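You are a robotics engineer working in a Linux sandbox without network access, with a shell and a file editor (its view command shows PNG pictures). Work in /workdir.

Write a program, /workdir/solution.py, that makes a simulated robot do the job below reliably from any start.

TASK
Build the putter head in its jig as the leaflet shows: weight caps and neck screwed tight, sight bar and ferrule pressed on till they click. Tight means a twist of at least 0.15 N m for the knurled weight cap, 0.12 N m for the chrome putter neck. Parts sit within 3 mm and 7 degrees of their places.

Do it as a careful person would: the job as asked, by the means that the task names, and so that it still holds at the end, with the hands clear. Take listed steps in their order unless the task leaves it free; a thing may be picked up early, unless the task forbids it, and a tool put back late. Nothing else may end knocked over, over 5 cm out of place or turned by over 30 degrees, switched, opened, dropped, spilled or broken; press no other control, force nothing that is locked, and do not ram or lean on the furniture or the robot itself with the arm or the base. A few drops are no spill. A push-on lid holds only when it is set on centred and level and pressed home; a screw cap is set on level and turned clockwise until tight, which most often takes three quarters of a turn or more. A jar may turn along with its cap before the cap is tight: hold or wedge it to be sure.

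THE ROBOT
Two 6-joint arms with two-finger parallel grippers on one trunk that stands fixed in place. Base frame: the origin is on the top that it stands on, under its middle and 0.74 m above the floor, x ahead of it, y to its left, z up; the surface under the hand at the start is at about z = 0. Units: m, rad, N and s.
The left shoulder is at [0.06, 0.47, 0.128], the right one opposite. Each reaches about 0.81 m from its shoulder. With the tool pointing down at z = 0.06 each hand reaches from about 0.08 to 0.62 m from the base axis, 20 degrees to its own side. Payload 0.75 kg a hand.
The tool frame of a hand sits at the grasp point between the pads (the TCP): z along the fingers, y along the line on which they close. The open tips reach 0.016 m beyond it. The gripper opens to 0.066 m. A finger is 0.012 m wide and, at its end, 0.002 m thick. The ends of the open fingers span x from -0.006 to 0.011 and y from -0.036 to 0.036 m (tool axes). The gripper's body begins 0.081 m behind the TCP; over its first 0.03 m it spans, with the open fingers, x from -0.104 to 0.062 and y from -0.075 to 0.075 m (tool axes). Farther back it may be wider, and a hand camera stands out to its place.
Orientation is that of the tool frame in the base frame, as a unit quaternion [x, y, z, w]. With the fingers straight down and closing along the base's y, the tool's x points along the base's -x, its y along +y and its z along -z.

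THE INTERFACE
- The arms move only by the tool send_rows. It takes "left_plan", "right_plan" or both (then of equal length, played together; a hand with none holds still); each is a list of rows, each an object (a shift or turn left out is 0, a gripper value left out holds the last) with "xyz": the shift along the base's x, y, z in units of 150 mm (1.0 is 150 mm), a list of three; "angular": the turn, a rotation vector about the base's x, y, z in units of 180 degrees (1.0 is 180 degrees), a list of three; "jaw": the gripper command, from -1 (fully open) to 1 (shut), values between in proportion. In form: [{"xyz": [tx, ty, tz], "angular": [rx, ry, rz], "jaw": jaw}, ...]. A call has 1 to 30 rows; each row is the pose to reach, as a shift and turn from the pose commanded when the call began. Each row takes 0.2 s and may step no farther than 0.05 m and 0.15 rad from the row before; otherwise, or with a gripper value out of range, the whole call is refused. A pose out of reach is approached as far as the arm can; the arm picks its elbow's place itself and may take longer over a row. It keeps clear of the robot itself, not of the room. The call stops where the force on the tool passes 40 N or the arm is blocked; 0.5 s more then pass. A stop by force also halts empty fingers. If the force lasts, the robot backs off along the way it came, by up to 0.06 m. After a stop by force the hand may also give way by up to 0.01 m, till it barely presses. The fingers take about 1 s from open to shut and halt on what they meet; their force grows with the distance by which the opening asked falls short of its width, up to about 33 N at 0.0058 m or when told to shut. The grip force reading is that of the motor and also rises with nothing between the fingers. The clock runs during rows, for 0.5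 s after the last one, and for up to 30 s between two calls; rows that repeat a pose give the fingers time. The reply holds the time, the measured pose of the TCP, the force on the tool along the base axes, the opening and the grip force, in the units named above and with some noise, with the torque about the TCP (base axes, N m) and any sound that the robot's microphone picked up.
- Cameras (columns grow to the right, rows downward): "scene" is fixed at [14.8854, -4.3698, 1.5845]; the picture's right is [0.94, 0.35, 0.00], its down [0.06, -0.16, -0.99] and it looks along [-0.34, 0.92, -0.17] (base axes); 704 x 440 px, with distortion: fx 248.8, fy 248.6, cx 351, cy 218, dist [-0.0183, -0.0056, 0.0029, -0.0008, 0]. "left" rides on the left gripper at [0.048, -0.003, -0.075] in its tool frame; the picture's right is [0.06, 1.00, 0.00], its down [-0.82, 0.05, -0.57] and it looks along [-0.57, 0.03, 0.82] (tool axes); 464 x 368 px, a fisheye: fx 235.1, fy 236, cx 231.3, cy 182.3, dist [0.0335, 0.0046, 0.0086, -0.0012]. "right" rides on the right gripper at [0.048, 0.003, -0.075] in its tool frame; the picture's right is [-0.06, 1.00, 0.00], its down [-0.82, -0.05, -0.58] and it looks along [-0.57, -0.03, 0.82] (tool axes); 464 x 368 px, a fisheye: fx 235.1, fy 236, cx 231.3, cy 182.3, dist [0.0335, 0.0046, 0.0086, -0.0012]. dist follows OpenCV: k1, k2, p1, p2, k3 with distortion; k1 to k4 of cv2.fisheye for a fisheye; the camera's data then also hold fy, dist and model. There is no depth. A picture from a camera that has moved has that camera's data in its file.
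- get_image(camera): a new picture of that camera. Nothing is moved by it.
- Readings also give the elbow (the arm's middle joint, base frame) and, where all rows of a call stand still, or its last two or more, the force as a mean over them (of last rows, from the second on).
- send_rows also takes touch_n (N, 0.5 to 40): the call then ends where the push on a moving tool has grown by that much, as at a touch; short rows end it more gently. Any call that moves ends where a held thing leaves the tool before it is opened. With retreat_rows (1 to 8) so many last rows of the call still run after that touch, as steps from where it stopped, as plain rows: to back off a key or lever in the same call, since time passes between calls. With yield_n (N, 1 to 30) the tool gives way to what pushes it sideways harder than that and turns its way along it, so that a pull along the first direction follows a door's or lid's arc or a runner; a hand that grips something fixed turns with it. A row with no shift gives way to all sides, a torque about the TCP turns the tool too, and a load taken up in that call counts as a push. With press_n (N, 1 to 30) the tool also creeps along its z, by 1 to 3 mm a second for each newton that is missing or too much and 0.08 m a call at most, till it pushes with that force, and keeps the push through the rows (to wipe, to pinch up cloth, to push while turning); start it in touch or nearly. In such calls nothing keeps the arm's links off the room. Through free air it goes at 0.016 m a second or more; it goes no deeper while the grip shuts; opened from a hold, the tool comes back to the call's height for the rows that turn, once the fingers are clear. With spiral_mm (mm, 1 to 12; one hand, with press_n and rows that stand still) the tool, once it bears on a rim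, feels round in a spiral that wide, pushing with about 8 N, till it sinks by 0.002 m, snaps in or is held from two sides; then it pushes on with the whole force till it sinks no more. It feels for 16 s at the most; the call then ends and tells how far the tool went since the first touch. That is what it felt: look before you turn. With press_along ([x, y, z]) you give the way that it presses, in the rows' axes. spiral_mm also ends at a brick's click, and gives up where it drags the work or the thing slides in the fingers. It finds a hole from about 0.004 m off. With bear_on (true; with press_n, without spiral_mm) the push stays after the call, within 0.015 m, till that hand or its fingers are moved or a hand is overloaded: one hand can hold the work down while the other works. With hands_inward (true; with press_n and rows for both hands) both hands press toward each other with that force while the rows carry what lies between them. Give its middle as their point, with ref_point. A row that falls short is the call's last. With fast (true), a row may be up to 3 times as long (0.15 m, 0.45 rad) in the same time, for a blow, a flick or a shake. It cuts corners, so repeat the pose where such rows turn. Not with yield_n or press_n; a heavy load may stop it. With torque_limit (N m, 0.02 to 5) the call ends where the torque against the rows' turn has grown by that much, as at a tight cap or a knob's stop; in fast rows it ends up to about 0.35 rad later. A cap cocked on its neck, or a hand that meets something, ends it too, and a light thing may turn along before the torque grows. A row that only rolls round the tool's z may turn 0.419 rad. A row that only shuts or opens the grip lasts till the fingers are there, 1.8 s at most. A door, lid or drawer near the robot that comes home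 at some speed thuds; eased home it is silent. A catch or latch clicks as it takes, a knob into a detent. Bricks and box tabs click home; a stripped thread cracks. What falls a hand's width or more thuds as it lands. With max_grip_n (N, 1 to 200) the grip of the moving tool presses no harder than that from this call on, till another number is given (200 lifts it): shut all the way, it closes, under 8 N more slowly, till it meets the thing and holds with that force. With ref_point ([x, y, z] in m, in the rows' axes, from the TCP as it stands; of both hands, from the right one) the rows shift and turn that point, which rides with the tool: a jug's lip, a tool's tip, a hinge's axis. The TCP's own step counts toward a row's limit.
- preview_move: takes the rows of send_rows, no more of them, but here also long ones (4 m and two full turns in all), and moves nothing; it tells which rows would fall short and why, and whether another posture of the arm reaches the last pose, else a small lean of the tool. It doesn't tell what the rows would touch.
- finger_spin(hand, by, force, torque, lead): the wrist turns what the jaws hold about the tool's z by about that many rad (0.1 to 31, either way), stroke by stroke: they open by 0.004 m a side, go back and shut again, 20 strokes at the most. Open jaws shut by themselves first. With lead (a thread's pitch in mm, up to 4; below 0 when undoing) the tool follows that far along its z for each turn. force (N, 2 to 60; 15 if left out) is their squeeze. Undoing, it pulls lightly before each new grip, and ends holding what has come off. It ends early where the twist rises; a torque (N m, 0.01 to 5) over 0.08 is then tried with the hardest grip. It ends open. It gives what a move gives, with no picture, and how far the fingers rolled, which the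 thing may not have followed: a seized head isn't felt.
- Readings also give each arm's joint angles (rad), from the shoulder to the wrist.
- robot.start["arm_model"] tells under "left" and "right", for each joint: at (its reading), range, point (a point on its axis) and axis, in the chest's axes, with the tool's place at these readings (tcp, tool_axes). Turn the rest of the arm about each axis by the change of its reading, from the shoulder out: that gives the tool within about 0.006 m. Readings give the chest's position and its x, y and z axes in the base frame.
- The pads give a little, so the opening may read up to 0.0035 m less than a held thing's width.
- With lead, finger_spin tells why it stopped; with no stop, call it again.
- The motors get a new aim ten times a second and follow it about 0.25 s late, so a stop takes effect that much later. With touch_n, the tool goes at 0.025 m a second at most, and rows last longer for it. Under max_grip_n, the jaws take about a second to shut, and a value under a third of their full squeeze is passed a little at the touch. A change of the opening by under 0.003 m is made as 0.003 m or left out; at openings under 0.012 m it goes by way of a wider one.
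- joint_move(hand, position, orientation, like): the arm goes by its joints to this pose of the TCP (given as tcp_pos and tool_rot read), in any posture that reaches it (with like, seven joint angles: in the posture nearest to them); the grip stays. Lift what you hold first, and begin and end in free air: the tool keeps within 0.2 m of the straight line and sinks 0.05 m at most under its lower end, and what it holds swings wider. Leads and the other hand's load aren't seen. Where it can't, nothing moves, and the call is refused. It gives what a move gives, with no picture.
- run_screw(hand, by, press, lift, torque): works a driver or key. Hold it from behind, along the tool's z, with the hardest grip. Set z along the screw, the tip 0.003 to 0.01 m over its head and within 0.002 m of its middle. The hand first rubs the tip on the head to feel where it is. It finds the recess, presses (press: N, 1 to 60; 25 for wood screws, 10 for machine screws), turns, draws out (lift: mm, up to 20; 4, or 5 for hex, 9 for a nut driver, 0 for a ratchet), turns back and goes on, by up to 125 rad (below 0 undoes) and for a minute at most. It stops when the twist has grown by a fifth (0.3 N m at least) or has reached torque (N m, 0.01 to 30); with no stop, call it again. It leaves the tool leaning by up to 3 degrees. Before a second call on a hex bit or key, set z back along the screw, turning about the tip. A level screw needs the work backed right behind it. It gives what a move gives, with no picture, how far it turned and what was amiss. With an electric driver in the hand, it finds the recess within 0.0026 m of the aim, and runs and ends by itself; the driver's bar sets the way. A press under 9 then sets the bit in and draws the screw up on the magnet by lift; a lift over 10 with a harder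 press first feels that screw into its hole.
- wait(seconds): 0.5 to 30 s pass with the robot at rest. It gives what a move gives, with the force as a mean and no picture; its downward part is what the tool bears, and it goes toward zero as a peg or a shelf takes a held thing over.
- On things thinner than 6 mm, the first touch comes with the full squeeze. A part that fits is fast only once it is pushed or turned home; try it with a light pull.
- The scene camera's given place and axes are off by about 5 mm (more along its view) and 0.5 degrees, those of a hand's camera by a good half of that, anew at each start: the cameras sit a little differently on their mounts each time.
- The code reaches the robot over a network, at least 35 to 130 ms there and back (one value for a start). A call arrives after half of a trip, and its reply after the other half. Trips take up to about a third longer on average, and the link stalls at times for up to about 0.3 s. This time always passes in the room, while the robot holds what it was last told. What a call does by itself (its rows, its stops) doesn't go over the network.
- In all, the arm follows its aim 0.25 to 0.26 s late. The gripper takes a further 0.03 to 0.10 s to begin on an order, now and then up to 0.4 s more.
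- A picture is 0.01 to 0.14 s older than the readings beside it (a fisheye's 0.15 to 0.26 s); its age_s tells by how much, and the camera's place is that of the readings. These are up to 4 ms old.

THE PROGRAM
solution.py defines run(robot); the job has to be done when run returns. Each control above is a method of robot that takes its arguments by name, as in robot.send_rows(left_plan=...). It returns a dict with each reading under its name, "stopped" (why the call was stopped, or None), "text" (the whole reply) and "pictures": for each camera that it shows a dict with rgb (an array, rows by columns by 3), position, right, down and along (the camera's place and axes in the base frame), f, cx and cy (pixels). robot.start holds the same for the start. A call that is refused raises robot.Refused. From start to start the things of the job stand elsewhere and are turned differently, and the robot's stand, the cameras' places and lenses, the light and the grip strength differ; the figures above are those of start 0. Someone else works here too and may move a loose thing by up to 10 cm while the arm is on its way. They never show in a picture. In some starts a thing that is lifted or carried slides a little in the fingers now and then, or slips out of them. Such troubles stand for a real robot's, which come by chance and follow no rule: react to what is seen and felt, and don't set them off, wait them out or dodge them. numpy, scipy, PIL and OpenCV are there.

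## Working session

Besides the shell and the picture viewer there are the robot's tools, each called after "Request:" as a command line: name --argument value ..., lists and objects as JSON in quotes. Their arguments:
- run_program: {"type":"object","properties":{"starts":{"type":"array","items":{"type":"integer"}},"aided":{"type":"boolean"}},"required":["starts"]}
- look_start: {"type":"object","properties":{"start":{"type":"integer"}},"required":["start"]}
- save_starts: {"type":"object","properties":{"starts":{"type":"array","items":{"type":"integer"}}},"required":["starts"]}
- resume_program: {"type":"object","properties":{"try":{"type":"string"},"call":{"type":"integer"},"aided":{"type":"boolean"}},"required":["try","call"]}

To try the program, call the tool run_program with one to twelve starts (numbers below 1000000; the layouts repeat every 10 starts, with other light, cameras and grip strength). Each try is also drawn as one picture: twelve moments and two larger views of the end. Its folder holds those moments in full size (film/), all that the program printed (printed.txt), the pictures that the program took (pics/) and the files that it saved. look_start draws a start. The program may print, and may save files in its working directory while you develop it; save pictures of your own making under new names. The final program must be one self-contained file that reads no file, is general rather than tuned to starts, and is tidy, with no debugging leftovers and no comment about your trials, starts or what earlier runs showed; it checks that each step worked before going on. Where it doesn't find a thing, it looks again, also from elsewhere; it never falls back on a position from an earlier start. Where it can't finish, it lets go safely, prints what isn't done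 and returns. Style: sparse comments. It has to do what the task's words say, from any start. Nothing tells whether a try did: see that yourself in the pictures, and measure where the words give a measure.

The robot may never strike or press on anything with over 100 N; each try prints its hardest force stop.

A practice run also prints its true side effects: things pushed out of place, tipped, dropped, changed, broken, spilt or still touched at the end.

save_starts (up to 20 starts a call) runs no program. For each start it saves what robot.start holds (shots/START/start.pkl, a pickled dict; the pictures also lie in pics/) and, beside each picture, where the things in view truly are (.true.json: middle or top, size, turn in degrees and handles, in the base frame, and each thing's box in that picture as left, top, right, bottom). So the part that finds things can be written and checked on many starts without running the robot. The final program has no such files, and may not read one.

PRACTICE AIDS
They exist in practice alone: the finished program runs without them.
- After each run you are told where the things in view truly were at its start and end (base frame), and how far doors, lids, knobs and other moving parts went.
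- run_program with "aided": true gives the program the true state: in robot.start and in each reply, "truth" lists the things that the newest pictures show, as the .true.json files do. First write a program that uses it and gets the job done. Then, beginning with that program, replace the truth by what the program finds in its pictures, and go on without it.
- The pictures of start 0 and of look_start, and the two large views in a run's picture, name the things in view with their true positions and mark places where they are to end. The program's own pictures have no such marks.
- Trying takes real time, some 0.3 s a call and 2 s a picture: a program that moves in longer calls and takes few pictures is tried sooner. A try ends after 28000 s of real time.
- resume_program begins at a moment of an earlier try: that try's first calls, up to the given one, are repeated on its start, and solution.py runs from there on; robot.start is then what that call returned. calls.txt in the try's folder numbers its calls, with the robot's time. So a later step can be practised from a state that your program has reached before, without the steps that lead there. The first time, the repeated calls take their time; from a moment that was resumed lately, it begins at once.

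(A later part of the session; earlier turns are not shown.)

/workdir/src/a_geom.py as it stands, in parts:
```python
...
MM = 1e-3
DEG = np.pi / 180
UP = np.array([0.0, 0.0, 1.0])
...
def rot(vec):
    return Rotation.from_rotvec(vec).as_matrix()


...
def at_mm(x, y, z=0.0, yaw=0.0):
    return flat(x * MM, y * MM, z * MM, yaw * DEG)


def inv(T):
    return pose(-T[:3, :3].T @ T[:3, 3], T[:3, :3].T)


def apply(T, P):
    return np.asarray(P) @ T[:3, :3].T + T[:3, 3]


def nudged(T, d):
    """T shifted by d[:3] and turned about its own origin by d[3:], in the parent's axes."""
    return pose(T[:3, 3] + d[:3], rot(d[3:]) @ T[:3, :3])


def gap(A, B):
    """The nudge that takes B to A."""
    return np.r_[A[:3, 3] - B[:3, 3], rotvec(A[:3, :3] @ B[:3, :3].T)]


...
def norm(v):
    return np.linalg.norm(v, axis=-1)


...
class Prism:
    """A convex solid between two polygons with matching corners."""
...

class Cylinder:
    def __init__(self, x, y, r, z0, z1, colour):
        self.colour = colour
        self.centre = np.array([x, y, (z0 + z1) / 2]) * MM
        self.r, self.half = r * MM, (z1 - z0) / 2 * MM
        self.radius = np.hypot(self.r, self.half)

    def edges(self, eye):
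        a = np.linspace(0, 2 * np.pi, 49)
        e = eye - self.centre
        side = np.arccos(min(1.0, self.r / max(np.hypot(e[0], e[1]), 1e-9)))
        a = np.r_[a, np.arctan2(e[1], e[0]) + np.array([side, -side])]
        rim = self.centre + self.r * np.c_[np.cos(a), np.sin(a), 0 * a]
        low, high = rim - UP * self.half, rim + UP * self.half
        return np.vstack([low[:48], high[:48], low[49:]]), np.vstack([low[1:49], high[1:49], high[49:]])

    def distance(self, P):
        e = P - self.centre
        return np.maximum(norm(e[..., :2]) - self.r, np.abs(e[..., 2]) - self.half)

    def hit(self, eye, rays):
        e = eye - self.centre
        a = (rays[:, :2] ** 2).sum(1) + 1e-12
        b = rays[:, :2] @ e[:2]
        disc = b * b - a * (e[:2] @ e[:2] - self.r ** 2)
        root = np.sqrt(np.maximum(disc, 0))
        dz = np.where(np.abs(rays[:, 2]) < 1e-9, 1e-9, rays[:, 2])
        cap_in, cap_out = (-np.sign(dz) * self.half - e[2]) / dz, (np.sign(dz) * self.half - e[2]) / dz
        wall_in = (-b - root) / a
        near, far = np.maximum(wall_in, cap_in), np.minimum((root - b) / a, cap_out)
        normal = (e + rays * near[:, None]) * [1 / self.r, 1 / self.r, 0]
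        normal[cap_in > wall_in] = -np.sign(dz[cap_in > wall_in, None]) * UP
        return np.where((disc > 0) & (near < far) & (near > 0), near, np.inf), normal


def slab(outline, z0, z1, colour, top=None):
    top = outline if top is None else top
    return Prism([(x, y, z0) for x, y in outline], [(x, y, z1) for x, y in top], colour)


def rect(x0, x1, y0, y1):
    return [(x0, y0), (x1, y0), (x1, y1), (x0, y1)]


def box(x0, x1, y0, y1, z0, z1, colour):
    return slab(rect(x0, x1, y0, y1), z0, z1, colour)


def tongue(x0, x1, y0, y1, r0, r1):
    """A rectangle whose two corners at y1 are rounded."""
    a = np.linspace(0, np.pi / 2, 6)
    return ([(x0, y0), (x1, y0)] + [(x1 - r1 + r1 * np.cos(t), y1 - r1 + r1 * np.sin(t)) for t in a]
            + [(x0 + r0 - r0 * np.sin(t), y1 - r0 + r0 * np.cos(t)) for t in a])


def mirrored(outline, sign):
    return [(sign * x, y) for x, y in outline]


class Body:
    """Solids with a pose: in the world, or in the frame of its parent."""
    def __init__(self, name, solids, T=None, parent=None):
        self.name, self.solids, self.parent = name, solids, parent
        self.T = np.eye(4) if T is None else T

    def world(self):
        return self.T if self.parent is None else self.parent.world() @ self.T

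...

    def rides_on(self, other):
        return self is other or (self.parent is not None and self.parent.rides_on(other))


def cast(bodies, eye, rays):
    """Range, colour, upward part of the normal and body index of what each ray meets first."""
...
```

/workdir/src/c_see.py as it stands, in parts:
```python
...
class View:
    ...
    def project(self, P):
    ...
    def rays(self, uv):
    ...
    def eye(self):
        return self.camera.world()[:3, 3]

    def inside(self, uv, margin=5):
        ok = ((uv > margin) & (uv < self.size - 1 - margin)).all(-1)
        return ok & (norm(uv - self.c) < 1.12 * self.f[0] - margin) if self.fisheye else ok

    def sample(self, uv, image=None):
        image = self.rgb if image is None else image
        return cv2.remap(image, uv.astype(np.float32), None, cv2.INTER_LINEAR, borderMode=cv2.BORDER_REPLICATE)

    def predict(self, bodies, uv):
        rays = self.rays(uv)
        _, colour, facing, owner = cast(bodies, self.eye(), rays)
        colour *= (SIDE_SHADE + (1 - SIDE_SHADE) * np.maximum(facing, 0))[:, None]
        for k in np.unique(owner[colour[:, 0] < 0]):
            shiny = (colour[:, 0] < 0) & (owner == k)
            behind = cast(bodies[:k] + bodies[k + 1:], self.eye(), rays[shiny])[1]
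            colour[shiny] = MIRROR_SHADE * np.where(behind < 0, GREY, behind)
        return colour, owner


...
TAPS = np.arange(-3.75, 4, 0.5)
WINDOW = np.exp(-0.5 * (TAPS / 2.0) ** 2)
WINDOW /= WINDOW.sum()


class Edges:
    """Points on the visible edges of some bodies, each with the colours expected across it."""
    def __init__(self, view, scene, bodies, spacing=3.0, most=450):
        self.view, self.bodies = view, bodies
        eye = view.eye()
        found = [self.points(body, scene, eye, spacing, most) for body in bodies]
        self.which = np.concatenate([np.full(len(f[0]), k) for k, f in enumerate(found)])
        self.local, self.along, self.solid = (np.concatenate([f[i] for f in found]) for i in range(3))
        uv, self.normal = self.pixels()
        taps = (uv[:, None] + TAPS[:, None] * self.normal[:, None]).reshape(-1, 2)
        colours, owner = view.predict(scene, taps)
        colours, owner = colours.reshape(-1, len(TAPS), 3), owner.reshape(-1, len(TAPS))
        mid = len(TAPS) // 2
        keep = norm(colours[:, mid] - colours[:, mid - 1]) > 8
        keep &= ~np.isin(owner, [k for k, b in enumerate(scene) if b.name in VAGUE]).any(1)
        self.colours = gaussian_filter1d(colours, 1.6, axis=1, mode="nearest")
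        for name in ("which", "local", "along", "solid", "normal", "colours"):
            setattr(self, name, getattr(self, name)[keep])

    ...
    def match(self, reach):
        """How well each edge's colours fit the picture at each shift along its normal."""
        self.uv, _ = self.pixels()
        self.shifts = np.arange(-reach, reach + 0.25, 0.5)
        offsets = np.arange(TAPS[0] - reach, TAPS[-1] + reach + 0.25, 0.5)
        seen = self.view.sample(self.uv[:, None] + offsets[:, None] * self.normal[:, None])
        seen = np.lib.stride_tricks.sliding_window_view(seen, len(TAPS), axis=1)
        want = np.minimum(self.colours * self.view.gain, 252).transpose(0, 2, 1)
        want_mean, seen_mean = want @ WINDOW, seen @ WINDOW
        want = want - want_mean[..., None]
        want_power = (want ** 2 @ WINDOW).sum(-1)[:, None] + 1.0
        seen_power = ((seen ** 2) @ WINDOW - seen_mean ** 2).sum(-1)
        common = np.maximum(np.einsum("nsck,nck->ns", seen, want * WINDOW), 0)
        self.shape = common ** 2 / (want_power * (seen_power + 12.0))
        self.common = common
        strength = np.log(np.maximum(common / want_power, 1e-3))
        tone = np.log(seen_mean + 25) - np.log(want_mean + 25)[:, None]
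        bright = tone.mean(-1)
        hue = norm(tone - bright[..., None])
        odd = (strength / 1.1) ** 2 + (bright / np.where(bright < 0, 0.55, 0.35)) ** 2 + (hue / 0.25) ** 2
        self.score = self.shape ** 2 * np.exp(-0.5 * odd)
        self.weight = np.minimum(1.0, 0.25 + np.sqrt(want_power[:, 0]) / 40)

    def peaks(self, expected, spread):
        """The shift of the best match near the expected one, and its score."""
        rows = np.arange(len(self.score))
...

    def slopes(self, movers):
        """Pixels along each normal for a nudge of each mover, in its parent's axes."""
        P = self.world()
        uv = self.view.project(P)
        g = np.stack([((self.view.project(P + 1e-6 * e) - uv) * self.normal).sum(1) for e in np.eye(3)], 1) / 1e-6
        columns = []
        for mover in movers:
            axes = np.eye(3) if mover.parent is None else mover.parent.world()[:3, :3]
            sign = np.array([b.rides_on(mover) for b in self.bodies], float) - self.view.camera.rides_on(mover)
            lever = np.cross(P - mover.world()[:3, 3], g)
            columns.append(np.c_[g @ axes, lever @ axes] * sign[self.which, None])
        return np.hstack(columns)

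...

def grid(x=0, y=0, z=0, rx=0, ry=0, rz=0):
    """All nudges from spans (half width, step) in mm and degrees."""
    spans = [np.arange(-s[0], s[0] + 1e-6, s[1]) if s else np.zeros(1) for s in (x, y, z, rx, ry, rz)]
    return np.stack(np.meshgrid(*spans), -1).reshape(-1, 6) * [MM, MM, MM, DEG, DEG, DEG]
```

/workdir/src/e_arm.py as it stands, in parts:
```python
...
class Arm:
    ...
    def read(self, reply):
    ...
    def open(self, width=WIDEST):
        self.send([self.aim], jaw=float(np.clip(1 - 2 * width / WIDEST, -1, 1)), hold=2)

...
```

View /workdir/view/a.png

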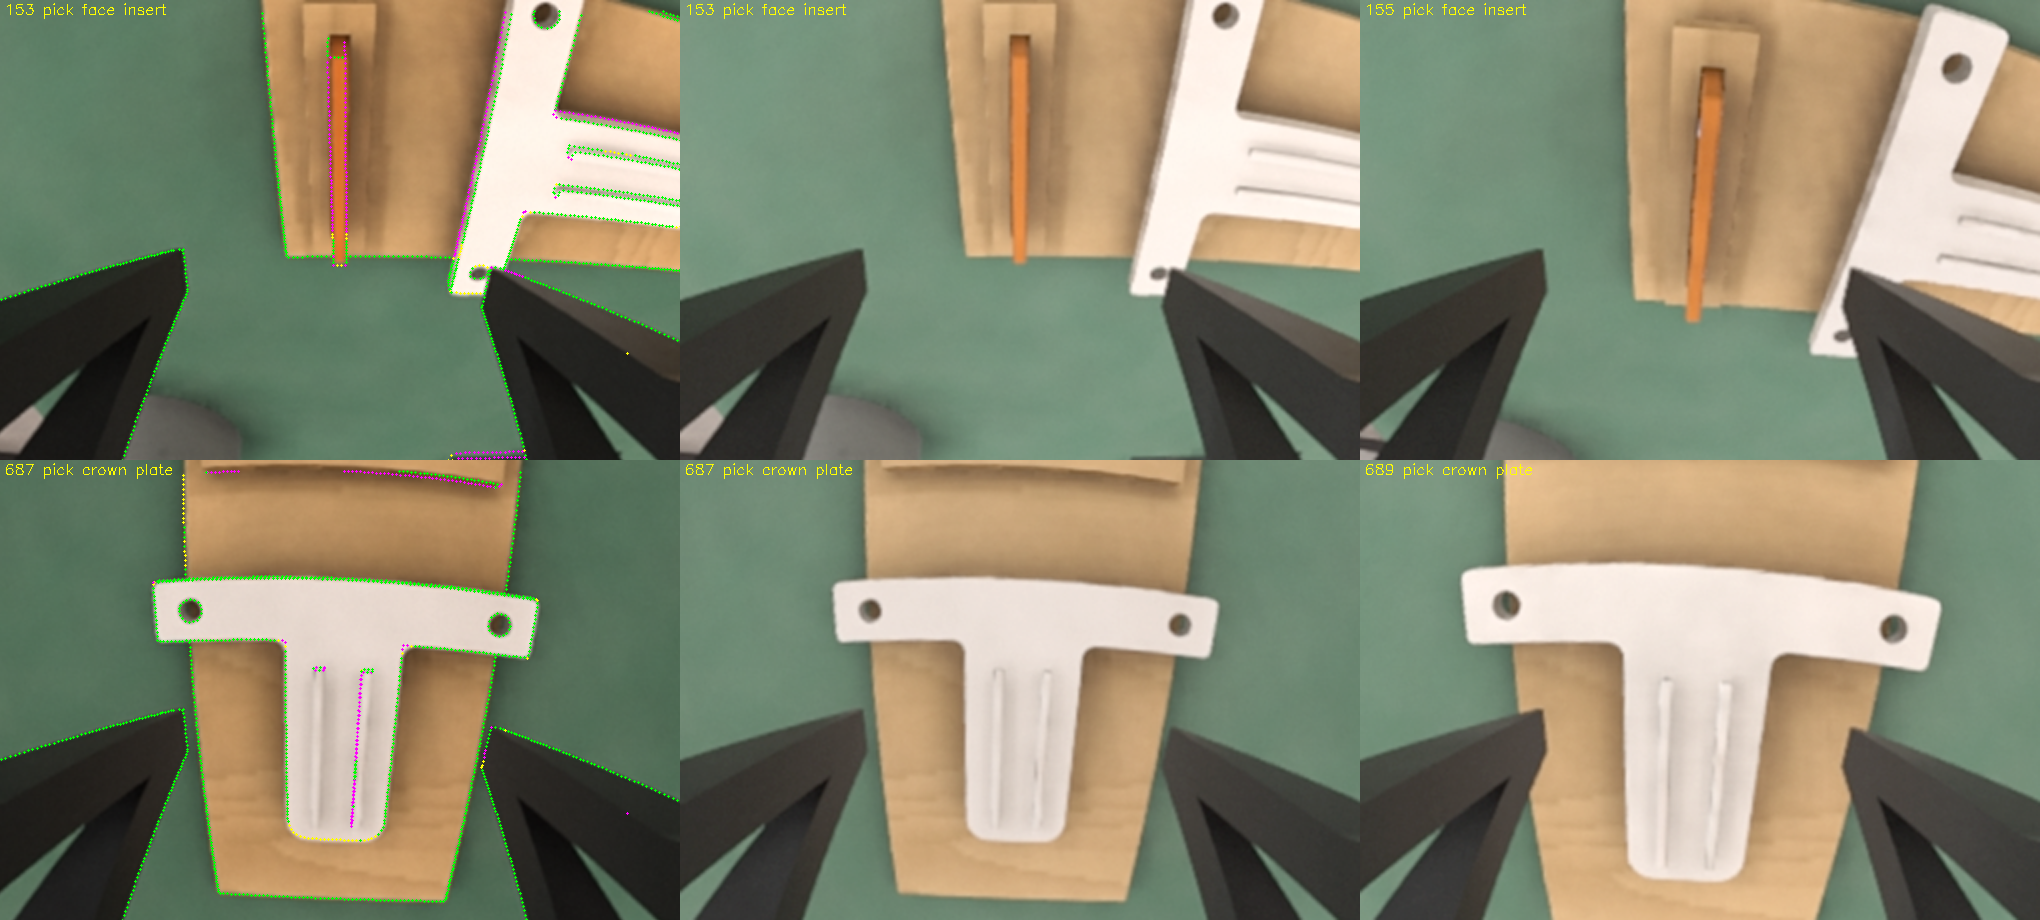

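```bash
cd /workdir && cp -r src /workdir/tools/src_v1 && cat > src/b_models.py <<'EOF'


# ---------------------------------------------------------------- the kit (mm; +y is the putter's rear)

TABLE, WOOD, STEEL, BASE = (88, 130, 105), (210, 175, 122), (198, 204, 211), (74, 73, 73)
NYLON, WHITE, BLACK, HOLE = (245, 245, 236), (250, 250, 244), (66, 66, 72), (26, 26, 30)
BLUE, ORANGE, RED, DARK_RED = (52, 110, 205), (238, 128, 48), (205, 45, 45), (105, 14, 18)
BRASS, GREY, FINGER, JET = (138, 106, 40), (122, 120, 120), (40, 43, 42), (36, 34, 36)
MIRROR = (-1, -1, -1)
VAGUE = ("leaflet", "knuckle")

JIG_TOP, BAR_TOP, WING_TOP, PLATE_THICK = 14.0, 20.0, 4.0, 5.2
STUD_X, STUD_Y, STUD_TOP = 39.0, 32.1, 27.0
PIN_X, PIN_Y, PIN_TOP, NECK_STUD_TOP = 45.0, -34.0, 27.0, 35.0
POCKET_Y, SLOT_Y = -34.6, -45.85
NECK_SHOULDER, NECK_TOP = 42.6, 62.0


def jig_solids():
    solids = [box(-98.6, 98.6, -78, 78, 0, 3, BASE), box(-79.85, 79.85, -74.75, 74.75, 3, 13.6, STEEL)]
    blocks = [(rect(37, 53.1, -54.5, -45), rect(37, 53.1, -54.5, -48.5)), (rect(31, 47.1, 54.9, 64.8), rect(31, 47.1, 58.6, 64.8))]
    blocks += [(rect(56.6, 65.7, y - 8.1, y + 8.1), rect(59.4, 65.7, y - 8.1, y + 8.1)) for y in (-29.9, 25)]
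    for s in (1, -1):
        for foot, top in blocks:
            foot, top = mirrored(foot, s), mirrored(top, s)
            solids += [slab(foot, 13.6, 19.5, NYLON), slab(foot, 19.5, 22.8, NYLON, top)]
        solids.append(Cylinder(s * 14.8, 35, 3.8, 13.6, 19.6, NYLON))
    return solids


def frame_solids():
    slot, pocket, top = (SLOT_Y - 2.45, SLOT_Y + 2.45), (POCKET_Y - 5.5, POCKET_Y + 5.5), BAR_TOP + 0.4
    solids = [box(-33.7, 33.7, slot[1], pocket[0], 0, top, BLACK), box(-33.7, 33.7, pocket[1], -25.3, 0, top, BLACK),
              box(-33.7, 33.7, -50, slot[1], 0, 3, BLACK), box(-22, 22, -25.3, 3, 0, WING_TOP, BLACK),
              box(-6.7, 6.7, -25.3, 42.5, 0, BAR_TOP - 0.15, BLACK), box(-20.7, 20.7, *pocket, 0, BAR_TOP - 0.3, HOLE)]
    for s in (1, -1):
        solids += [slab(mirrored(outline, s), 0, top, BLACK) for outline in (
            rect(33.7, 56, -50, -25.3), rect(29.3, 33.7, -50, slot[0]), rect(20.7, 33.7, *pocket))]
        solids += [slab(mirrored(tongue(22, 56, -25.3, 50, 13, 13), s), 0, WING_TOP, BLACK),
                   Cylinder(s * STUD_X, STUD_Y, 3, WING_TOP, STUD_TOP - 0.9, GREY),
                   Cylinder(s * PIN_X, PIN_Y, 3, BAR_TOP, (NECK_STUD_TOP if s > 0 else PIN_TOP) - 0.9, GREY)]
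    return solids


def plate_solids():
    solids = [box(-56, 56, -9, 9, 0, PLATE_THICK, WHITE), slab(tongue(-17, 17, 9, 79, 8, 8), 0, PLATE_THICK, WHITE)]
    for s in (1, -1):
        solids += [Cylinder(s * PIN_X, 0, 3.45, 1, PLATE_THICK + 0.05, (110, 100, 85)),
                   box(s * 7 - 1.8, s * 7 + 1.8, 17, 72.5, PLATE_THICK, 8.4, WHITE)]
    return solids


def polished(r, z0, z1, colour):
    """A round metal piece: its wall mirrors what is around it, its ends have a colour."""
    return [Cylinder(0, 0, r, z0 + 0.15, z1 - 0.15, MIRROR), Cylinder(0, 0, r - 0.05, z0, z1, colour)]


def cap_solids():
    return [Cylinder(0, 0, 11.85, 0, 10.5, MIRROR), Cylinder(0, 0, 11.35, 10.5, 10.9, GREY)]


def neck_solids():
    return [Cylinder(0, 0, 8.6, 0, 12.5, MIRROR), Cylinder(0, 0, 8, 12.5, NECK_SHOULDER - 0.1, MIRROR, 6.1),
            Cylinder(0, 0, 6.05, NECK_SHOULDER - 1, NECK_SHOULDER, (75, 75, 78)), *polished(3.95, NECK_SHOULDER, NECK_TOP - 0.5, (85, 85, 88))]


def finger_solids(s):
    def section(x0, x1, y0, y1, z):
        return [(x, s * y, z) for x, y in rect(x0, x1, y0, y1)]
    finger = [Prism(section(-2.2, 7.7, 0, 1.7, 16.15), section(-18.8, 17, 4.5, 21.4, -30), FINGER)]
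    knuckle = [Prism(section(-27, 16, 4, 28, -30), section(-45, 16, 8, 50, -72), FINGER),
               box(10, 27.5, *sorted((6 * s, 30 * s)), -66, -41, FINGER)]
    return finger, knuckle


class Kit:
    """Everything on the table, each part where the kit holds it."""

    def __init__(self):
        self.jig = Body("jig", jig_solids())
        self.frame = Body("frame", frame_solids())
        self.board = Body("peg board", [box(-115, 115, -87.5, 87.5, 0, 8, WOOD)]
                          + [Cylinder(x, y, 2.5, 8, 15, WOOD) for x in (-90, -30, 30, 90) for y in (-57.5, 2.5)])
        self.rest = Body("plate rest", [box(-50, 50, -95, 95, 0, 8, WOOD), box(-42.4, 42.4, -84, -66, 8, 16, WOOD),
                                        box(-34, 34, -77.7, -72.3, 8, 16.05, (130, 85, 40))])
        self.leaflet = Body("leaflet", [slab(rect(-210, 210, -97, 97), 0, 265, WHITE, rect(-210, 210, 43, 47))])

        def on_board(name, solids, x, y, yaw=0):
            return Body(name, solids, at_mm(x, y, 8, yaw), self.board)
        self.brass = [on_board("brass ring", polished(12.8, 0, 8, BRASS), x, -57.5) for x in (-30, -90)]
        self.red = [on_board("red ring", polished(12.8, 0, 8, DARK_RED), x, -57.5) for x in (90, 30)]
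        self.caps = [on_board("weight cap", cap_solids(), x, 2.5) for x in (-90, -30)]
        self.neck = on_board("neck", neck_solids(), 30, 2.5)
        self.ferrule = on_board("ferrule", polished(6.6, 0, 15, JET), 90, 2.5)
        self.damper = on_board("damper", [box(-19.9, 19.9, -4.8, 4.8, 0, 14, BLUE)], -55, 62.5)
        self.bar = on_board("sight bar", [box(-4.9, 4.9, -26.7, 26.7, 0, 10.1, RED), box(-1.2, 1.2, -25, 25, 9, 10.2, WHITE)], 50, 62.5, 90)
        self.insert = Body("face insert", [box(-32.9, 32.9, -1.85, 1.85, 0, 23, ORANGE)], at_mm(0, -75, 8), self.rest)
        self.plate = Body("crown plate", plate_solids(), at_mm(0, -25, 16.3), self.rest)
        self.stands = [self.jig, self.frame, self.board, self.rest]
        self.bodies = self.stands + [*self.brass, *self.red, *self.caps, self.neck, self.ferrule, self.damper, self.bar,
                                     self.insert, self.plate]

    def family(self, body):
        return [b for b in self.bodies if b.rides_on(body)]
EOF
python3 - <<'EOF'
import re
p='/workdir/src/a_geom.py';s=open(p).read()
old=s[s.index('class Cylinder:'):s.index('def slab(')]
new='''class Cylinder:
    """An upright cylinder, or with a top radius a blunt cone."""

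    def __init__(self, x, y, r, z0, z1, colour, top=None):
        top = r if top is None else top
        self.colour = colour
        self.centre = np.array([x, y, (z0 + z1) / 2]) * MM
        self.r, self.half, self.taper = (r + top) / 2 * MM, (z1 - z0) / 2 * MM, (top - r) / (z1 - z0)
        self.radius = np.hypot(max(r, top) * MM, self.half)

    def edges(self, eye):
        e = eye - self.centre
        side = np.arccos(np.clip((self.r + self.taper * e[2]) / max(norm(e[:2]), 1e-9), -1, 1))
        a = np.r_[np.linspace(0, 2 * np.pi, 49), np.arctan2(e[1], e[0]) + np.array([side, -side])]
        ring = np.c_[np.cos(a), np.sin(a), 0 * a]
        low, high = (self.centre + (self.r + self.taper * z) * ring + UP * z for z in (-self.half, self.half))
        return np.vstack([low[:48], high[:48], low[49:]]), np.vstack([low[1:49], high[1:49], high[49:]])

    def distance(self, P):
        e = P - self.centre
        z = np.clip(e[..., 2], -self.half, self.half)
        return np.maximum(norm(e[..., :2]) - self.r - self.taper * z, np.abs(e[..., 2]) - self.half)

    def hit(self, eye, rays):
        e = eye - self.centre
        dz = np.where(np.abs(rays[:, 2]) < 1e-9, 1e-9, rays[:, 2])
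        r, dr = self.r + self.taper * e[2], self.taper * dz
        a = (rays[:, :2] ** 2).sum(1) - dr * dr + 1e-12
        b = rays[:, :2] @ e[:2] - r * dr
        disc = b * b - a * (e[:2] @ e[:2] - r * r)
        root = np.sqrt(np.maximum(disc, 0))
        cap_in, cap_out = (-np.sign(dz) * self.half - e[2]) / dz, (np.sign(dz) * self.half - e[2]) / dz
        wall_in, wall_out = (-b - root) / a, (root - b) / a
        wall_in[(a < 0) & (dr < 0)], wall_out[(a < 0) & (dr > 0)] = -np.inf, np.inf
        near, far = np.maximum(wall_in, cap_in), np.minimum(wall_out, cap_out)
        normal = (e + rays * near[:, None]) * [1 / self.r, 1 / self.r, 0]
        normal[cap_in > wall_in] = -np.sign(dz[cap_in > wall_in, None]) * UP
        return np.where((disc > 0) & (near < far) & (near > 0), near, np.inf), normal


'''
s=s.replace(old,new)
s=s.replace('''        self.T = np.eye(4) if T is None else T

''','''        self.T = np.eye(4) if T is None else T
        self.corners = np.vstack([np.zeros((0, 3))] + [s.edges(UP)[0][::1 if isinstance(s, Prism) else 6] for s in solids])

''')
s=s.replace('''    def rides_on(self, other):''','''    def middle(self):
        return apply(self.world(), (self.corners.min(0) + self.corners.max(0)) / 2)

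    def rides_on(self, other):''')
open(p,'w').write(s)

p='/workdir/src/c_see.py';s=open(p).read()
old=s[s.index('    def predict(self'):s.index('TAPS = ')]
new='''    def predict(self, bodies, uv):
        _, colour, facing, owner = cast(bodies, self.eye(), self.rays(uv))
        return colour * (SIDE_SHADE + (1 - SIDE_SHADE) * np.maximum(facing, 0))[:, None], owner


SIDE_SHADE = 0.68
'''
s=s.replace(old,new)
s=s.replace('''WINDOW /= WINDOW.sum()
''','''WINDOW /= WINDOW.sum()
ANY_STEP = np.tanh(TAPS / 0.9) * WINDOW / np.sqrt(np.tanh(TAPS / 0.9) ** 2 @ WINDOW)
''')
s=s.replace('''        self.colours = gaussian_filter1d(colours, 1.6, axis=1, mode="nearest")
        for name in ("which", "local", "along", "solid", "normal", "colours"):''','''        self.shiny = (colours[:, mid - 2:mid + 2, 0] < 0).any(1)
        self.colours = gaussian_filter1d(np.where(colours < 0, GREY, colours), 1.6, axis=1, mode="nearest")
        for name in ("which", "local", "along", "solid", "normal", "colours", "shiny"):''')
s=s.replace('''        self.common = common
''','')
s=s.replace('''        self.weight = np.minimum(1.0, 0.25 + np.sqrt(want_power[:, 0]) / 40)
''','''        self.weight = np.minimum(1.0, 0.25 + np.sqrt(want_power[:, 0]) / 40)
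        self.shape[self.shiny] = ((seen[self.shiny] @ ANY_STEP) ** 2).sum(-1) / (seen_power[self.shiny] + 40.0)
        self.score[self.shiny], self.weight[self.shiny] = 0.8 * self.shape[self.shiny] ** 2, 0.7
''')
old=s[s.index('    def slopes(self'):s.index('def grid(')]
new='''    def riding(self, mover):
        """For each edge: 1 where it moves with the mover, -1 where the camera does, else 0."""
        return (np.array([b.rides_on(mover) for b in self.bodies], float) - self.view.camera.rides_on(mover))[self.which]

    def slopes(self, mover):
        """Pixels along each normal for a nudge of the mover, in its parent's axes."""
        P = self.world()
        uv = self.view.project(P)
        g = np.stack([((self.view.project(P + 1e-6 * e) - uv) * self.normal).sum(1) for e in np.eye(3)], 1) / 1e-6
        axes = np.eye(3) if mover.parent is None else mover.parent.world()[:3, :3]
        return np.c_[g @ axes, np.cross(P - mover.world()[:3, 3], g) @ axes] * self.riding(mover)[:, None]

    def agreement(self):
        """The share of the edges that the picture shows in their places."""
        self.match(2)
        shift, score = self.peaks(np.zeros(len(self.uv)), 1.0)
        return self.weight @ (np.minimum(1, score / 0.4) * np.exp(-0.5 * (shift / 0.9) ** 2)) / (self.weight.sum() + 3)


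def sigma(x=0, y=0, z=0, rx=0, ry=0, rz=0):
    """The covariance of a nudge, from deviations in mm and degrees."""
    return np.diag((np.array([x * MM, y * MM, z * MM, rx * DEG, ry * DEG, rz * DEG]) + 1e-6) ** 2)


class Match:
    """A body's fitted pose, the share of edges that agree with it, and the covariance left."""

    def __init__(self, T, share, spread):
        self.T, self.share, self.spread = T, share, spread


def fit(view, scene, bodies, mover, spread, start=None, reaches=(4, 2, 2)):
    """The pose of the mover, near its present one, at which the bodies' edges best match the picture."""
    home, stiffness = mover.T, np.linalg.inv(spread)
    mover.T = home if start is None else start
    for reach in reaches:
        edges = Edges(view, scene, bodies, 3.0 if reach < 4 else 4.0)
        if len(edges.local) < 5:
            mover.T = home
            return Match(home, 0.0, spread)
        edges.match(reach + 1)
        J, drift, x = edges.slopes(mover), gap(mover.T, home), np.zeros(6)
        for width in np.geomspace(reach, max(0.6, reach / 5), 7):
            shift, score = edges.peaks(J @ x, 1.5 * width)
            w = edges.weight * score / (1 + ((shift - J @ x) / width) ** 2) ** 2 / max(0.7, width) ** 2
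            left = np.linalg.inv((J.T * w) @ J + stiffness)
            x = left @ (J.T @ (w * shift) - stiffness @ drift)
        mover.T = nudged(mover.T, x)
    match, mover.T = Match(mover.T, edges.agreement(), left), home
    return match


def slide_search(view, scene, bodies, mover, nudges, keep=1):
    """The poses of the mover, out of the given nudges, at which the bodies' edges best meet the picture."""
    edges = Edges(view, scene, bodies, 4.0, 160)
    if len(edges.local) < 5:
        return []
    want = np.log(np.minimum(edges.colours[:, [2, -3]] * view.gain, 252) + 25)
    step = want[:, 1] - want[:, 0]
    image = np.log(cv2.GaussianBlur(view.rgb, (0, 0), 1.2) + 25)
    axes = np.eye(3) if mover.parent is None else mover.parent.world()[:3, :3]
    P, pivot, sign = edges.world(), mover.world()[:3, 3], edges.riding(mover)[:, None]
    scores = []
    for chunk in np.array_split(nudges, len(nudges) // 400 + 1):
        turn, shift = rot(chunk[:, 3:] @ axes.T), chunk[:, :3] @ axes.T
        ahead = (P - pivot) @ turn.transpose(0, 2, 1) + pivot + shift[:, None]
        back = (P - pivot - shift[:, None]) @ turn + pivot
        uv = view.project(np.where(sign > 0, ahead, np.where(sign < 0, back, P)))
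        a, b = (view.sample(uv + s * edges.normal, image) for s in (-2.5, 2.5))
        contrast = np.clip(((b - a) * step).sum(-1) / ((step ** 2).sum(-1) + 0.02), 0, 1)
        wrong = ((a - want[:, 0]) ** 2 + (b - want[:, 1]) ** 2).sum(-1)
        score = np.where(edges.shiny, 0.5 * np.minimum(1, norm(b - a) / 0.4), contrast * np.exp(-wrong))
        scores.append((score * view.inside(uv, 2)).sum(1))
    scores, best = np.concatenate(scores), []
    for _ in range(keep):
        k = scores.argmax()
        best.append(nudged(mover.T, nudges[k]))
        scores[(np.abs(nudges - nudges[k]) <= 0.16 * np.ptp(nudges, axis=0)).all(1)] = -1
    return best


def best_fit(view, scene, bodies, mover, spread, nudges, reaches=(4, 2, 2), loyalty=0.08):
    """The fit from the mover's present pose, unless one from among the nudges is clearly better."""
    near = fit(view, scene, bodies, mover, spread, None, reaches)
    far = [fit(view, scene, bodies, mover, spread, T, reaches) for T in slide_search(view, scene, bodies, mover, nudges, 2)]
    return max([near] + far, key=lambda m: m.share + loyalty * (m is near))


'''
s=s.replace(old,new)
open(p,'w').write(s)
EOF
sed -n 95,135p src/c_see.py
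```

```text
        uv, self.normal = self.pixels()
        taps = (uv[:, None] + TAPS[:, None] * self.normal[:, None]).reshape(-1, 2)
        colours, owner = view.predict(scene, taps)
        colours, owner = colours.reshape(-1, len(TAPS), 3), owner.reshape(-1, len(TAPS))
        mid = len(TAPS) // 2
        keep = norm(colours[:, mid] - colours[:, mid - 1]) > 8
        keep &= ~np.isin(owner, [k for k, b in enumerate(scene) if b.name in VAGUE]).any(1)
        self.shiny = (colours[:, mid - 2:mid + 2, 0] < 0).any(1)
        self.colours = gaussian_filter1d(np.where(colours < 0, GREY, colours), 1.6, axis=1, mode="nearest")
        for name in ("which", "local", "along", "solid", "normal", "colours", "shiny"):
            setattr(self, name, getattr(self, name)[keep])

    def points(self, body, scene, eye, spacing, most):
        T = body.world()
        lines = [s.edges(apply(inv(T), eye)) for s in body.solids]
        a, b = np.vstack([l[0] for l in lines]), np.vstack([l[1] for l in lines])
        solid = np.concatenate([np.full(len(l[0]), k) for k, l in enumerate(lines)])
        marks = np.linspace(0, 1, 5)[:, None, None]
        length = norm(np.diff(self.view.project(apply(T, a + marks * (b - a))), axis=0)).sum(0)
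        ends = np.cumsum(length)
        run = np.arange(spacing / 2, ends[-1], spacing)
        line = np.searchsorted(ends, run)
        local = b[line] + (a - b)[line] * ((ends[line] - run) / length[line])[:, None]
        P = apply(T, local)
        keep = np.flatnonzero(self.view.inside(self.view.project(P)))
        to = P[keep] - eye
        keep = keep[cast(scene, eye, unit(to))[0] > norm(to) - 0.3 * MM]
        if len(keep) > most:
            keep = keep[np.linspace(0, len(keep) - 1, most).astype(int)]
        return local[keep], unit(b - a)[line[keep]], solid[line[keep]]

    def world(self, local=None):
        local = self.local if local is None else local
        P = np.empty_like(local)
        for k, body in enumerate(self.bodies):
            P[self.which == k] = apply(body.world(), local[self.which == k])
        return P

    def pixels(self):
        uv = self.view.project(self.world())
        t = unit(self.view.project(self.world(self.local + 1e-5 * self.along)) - uv)
```

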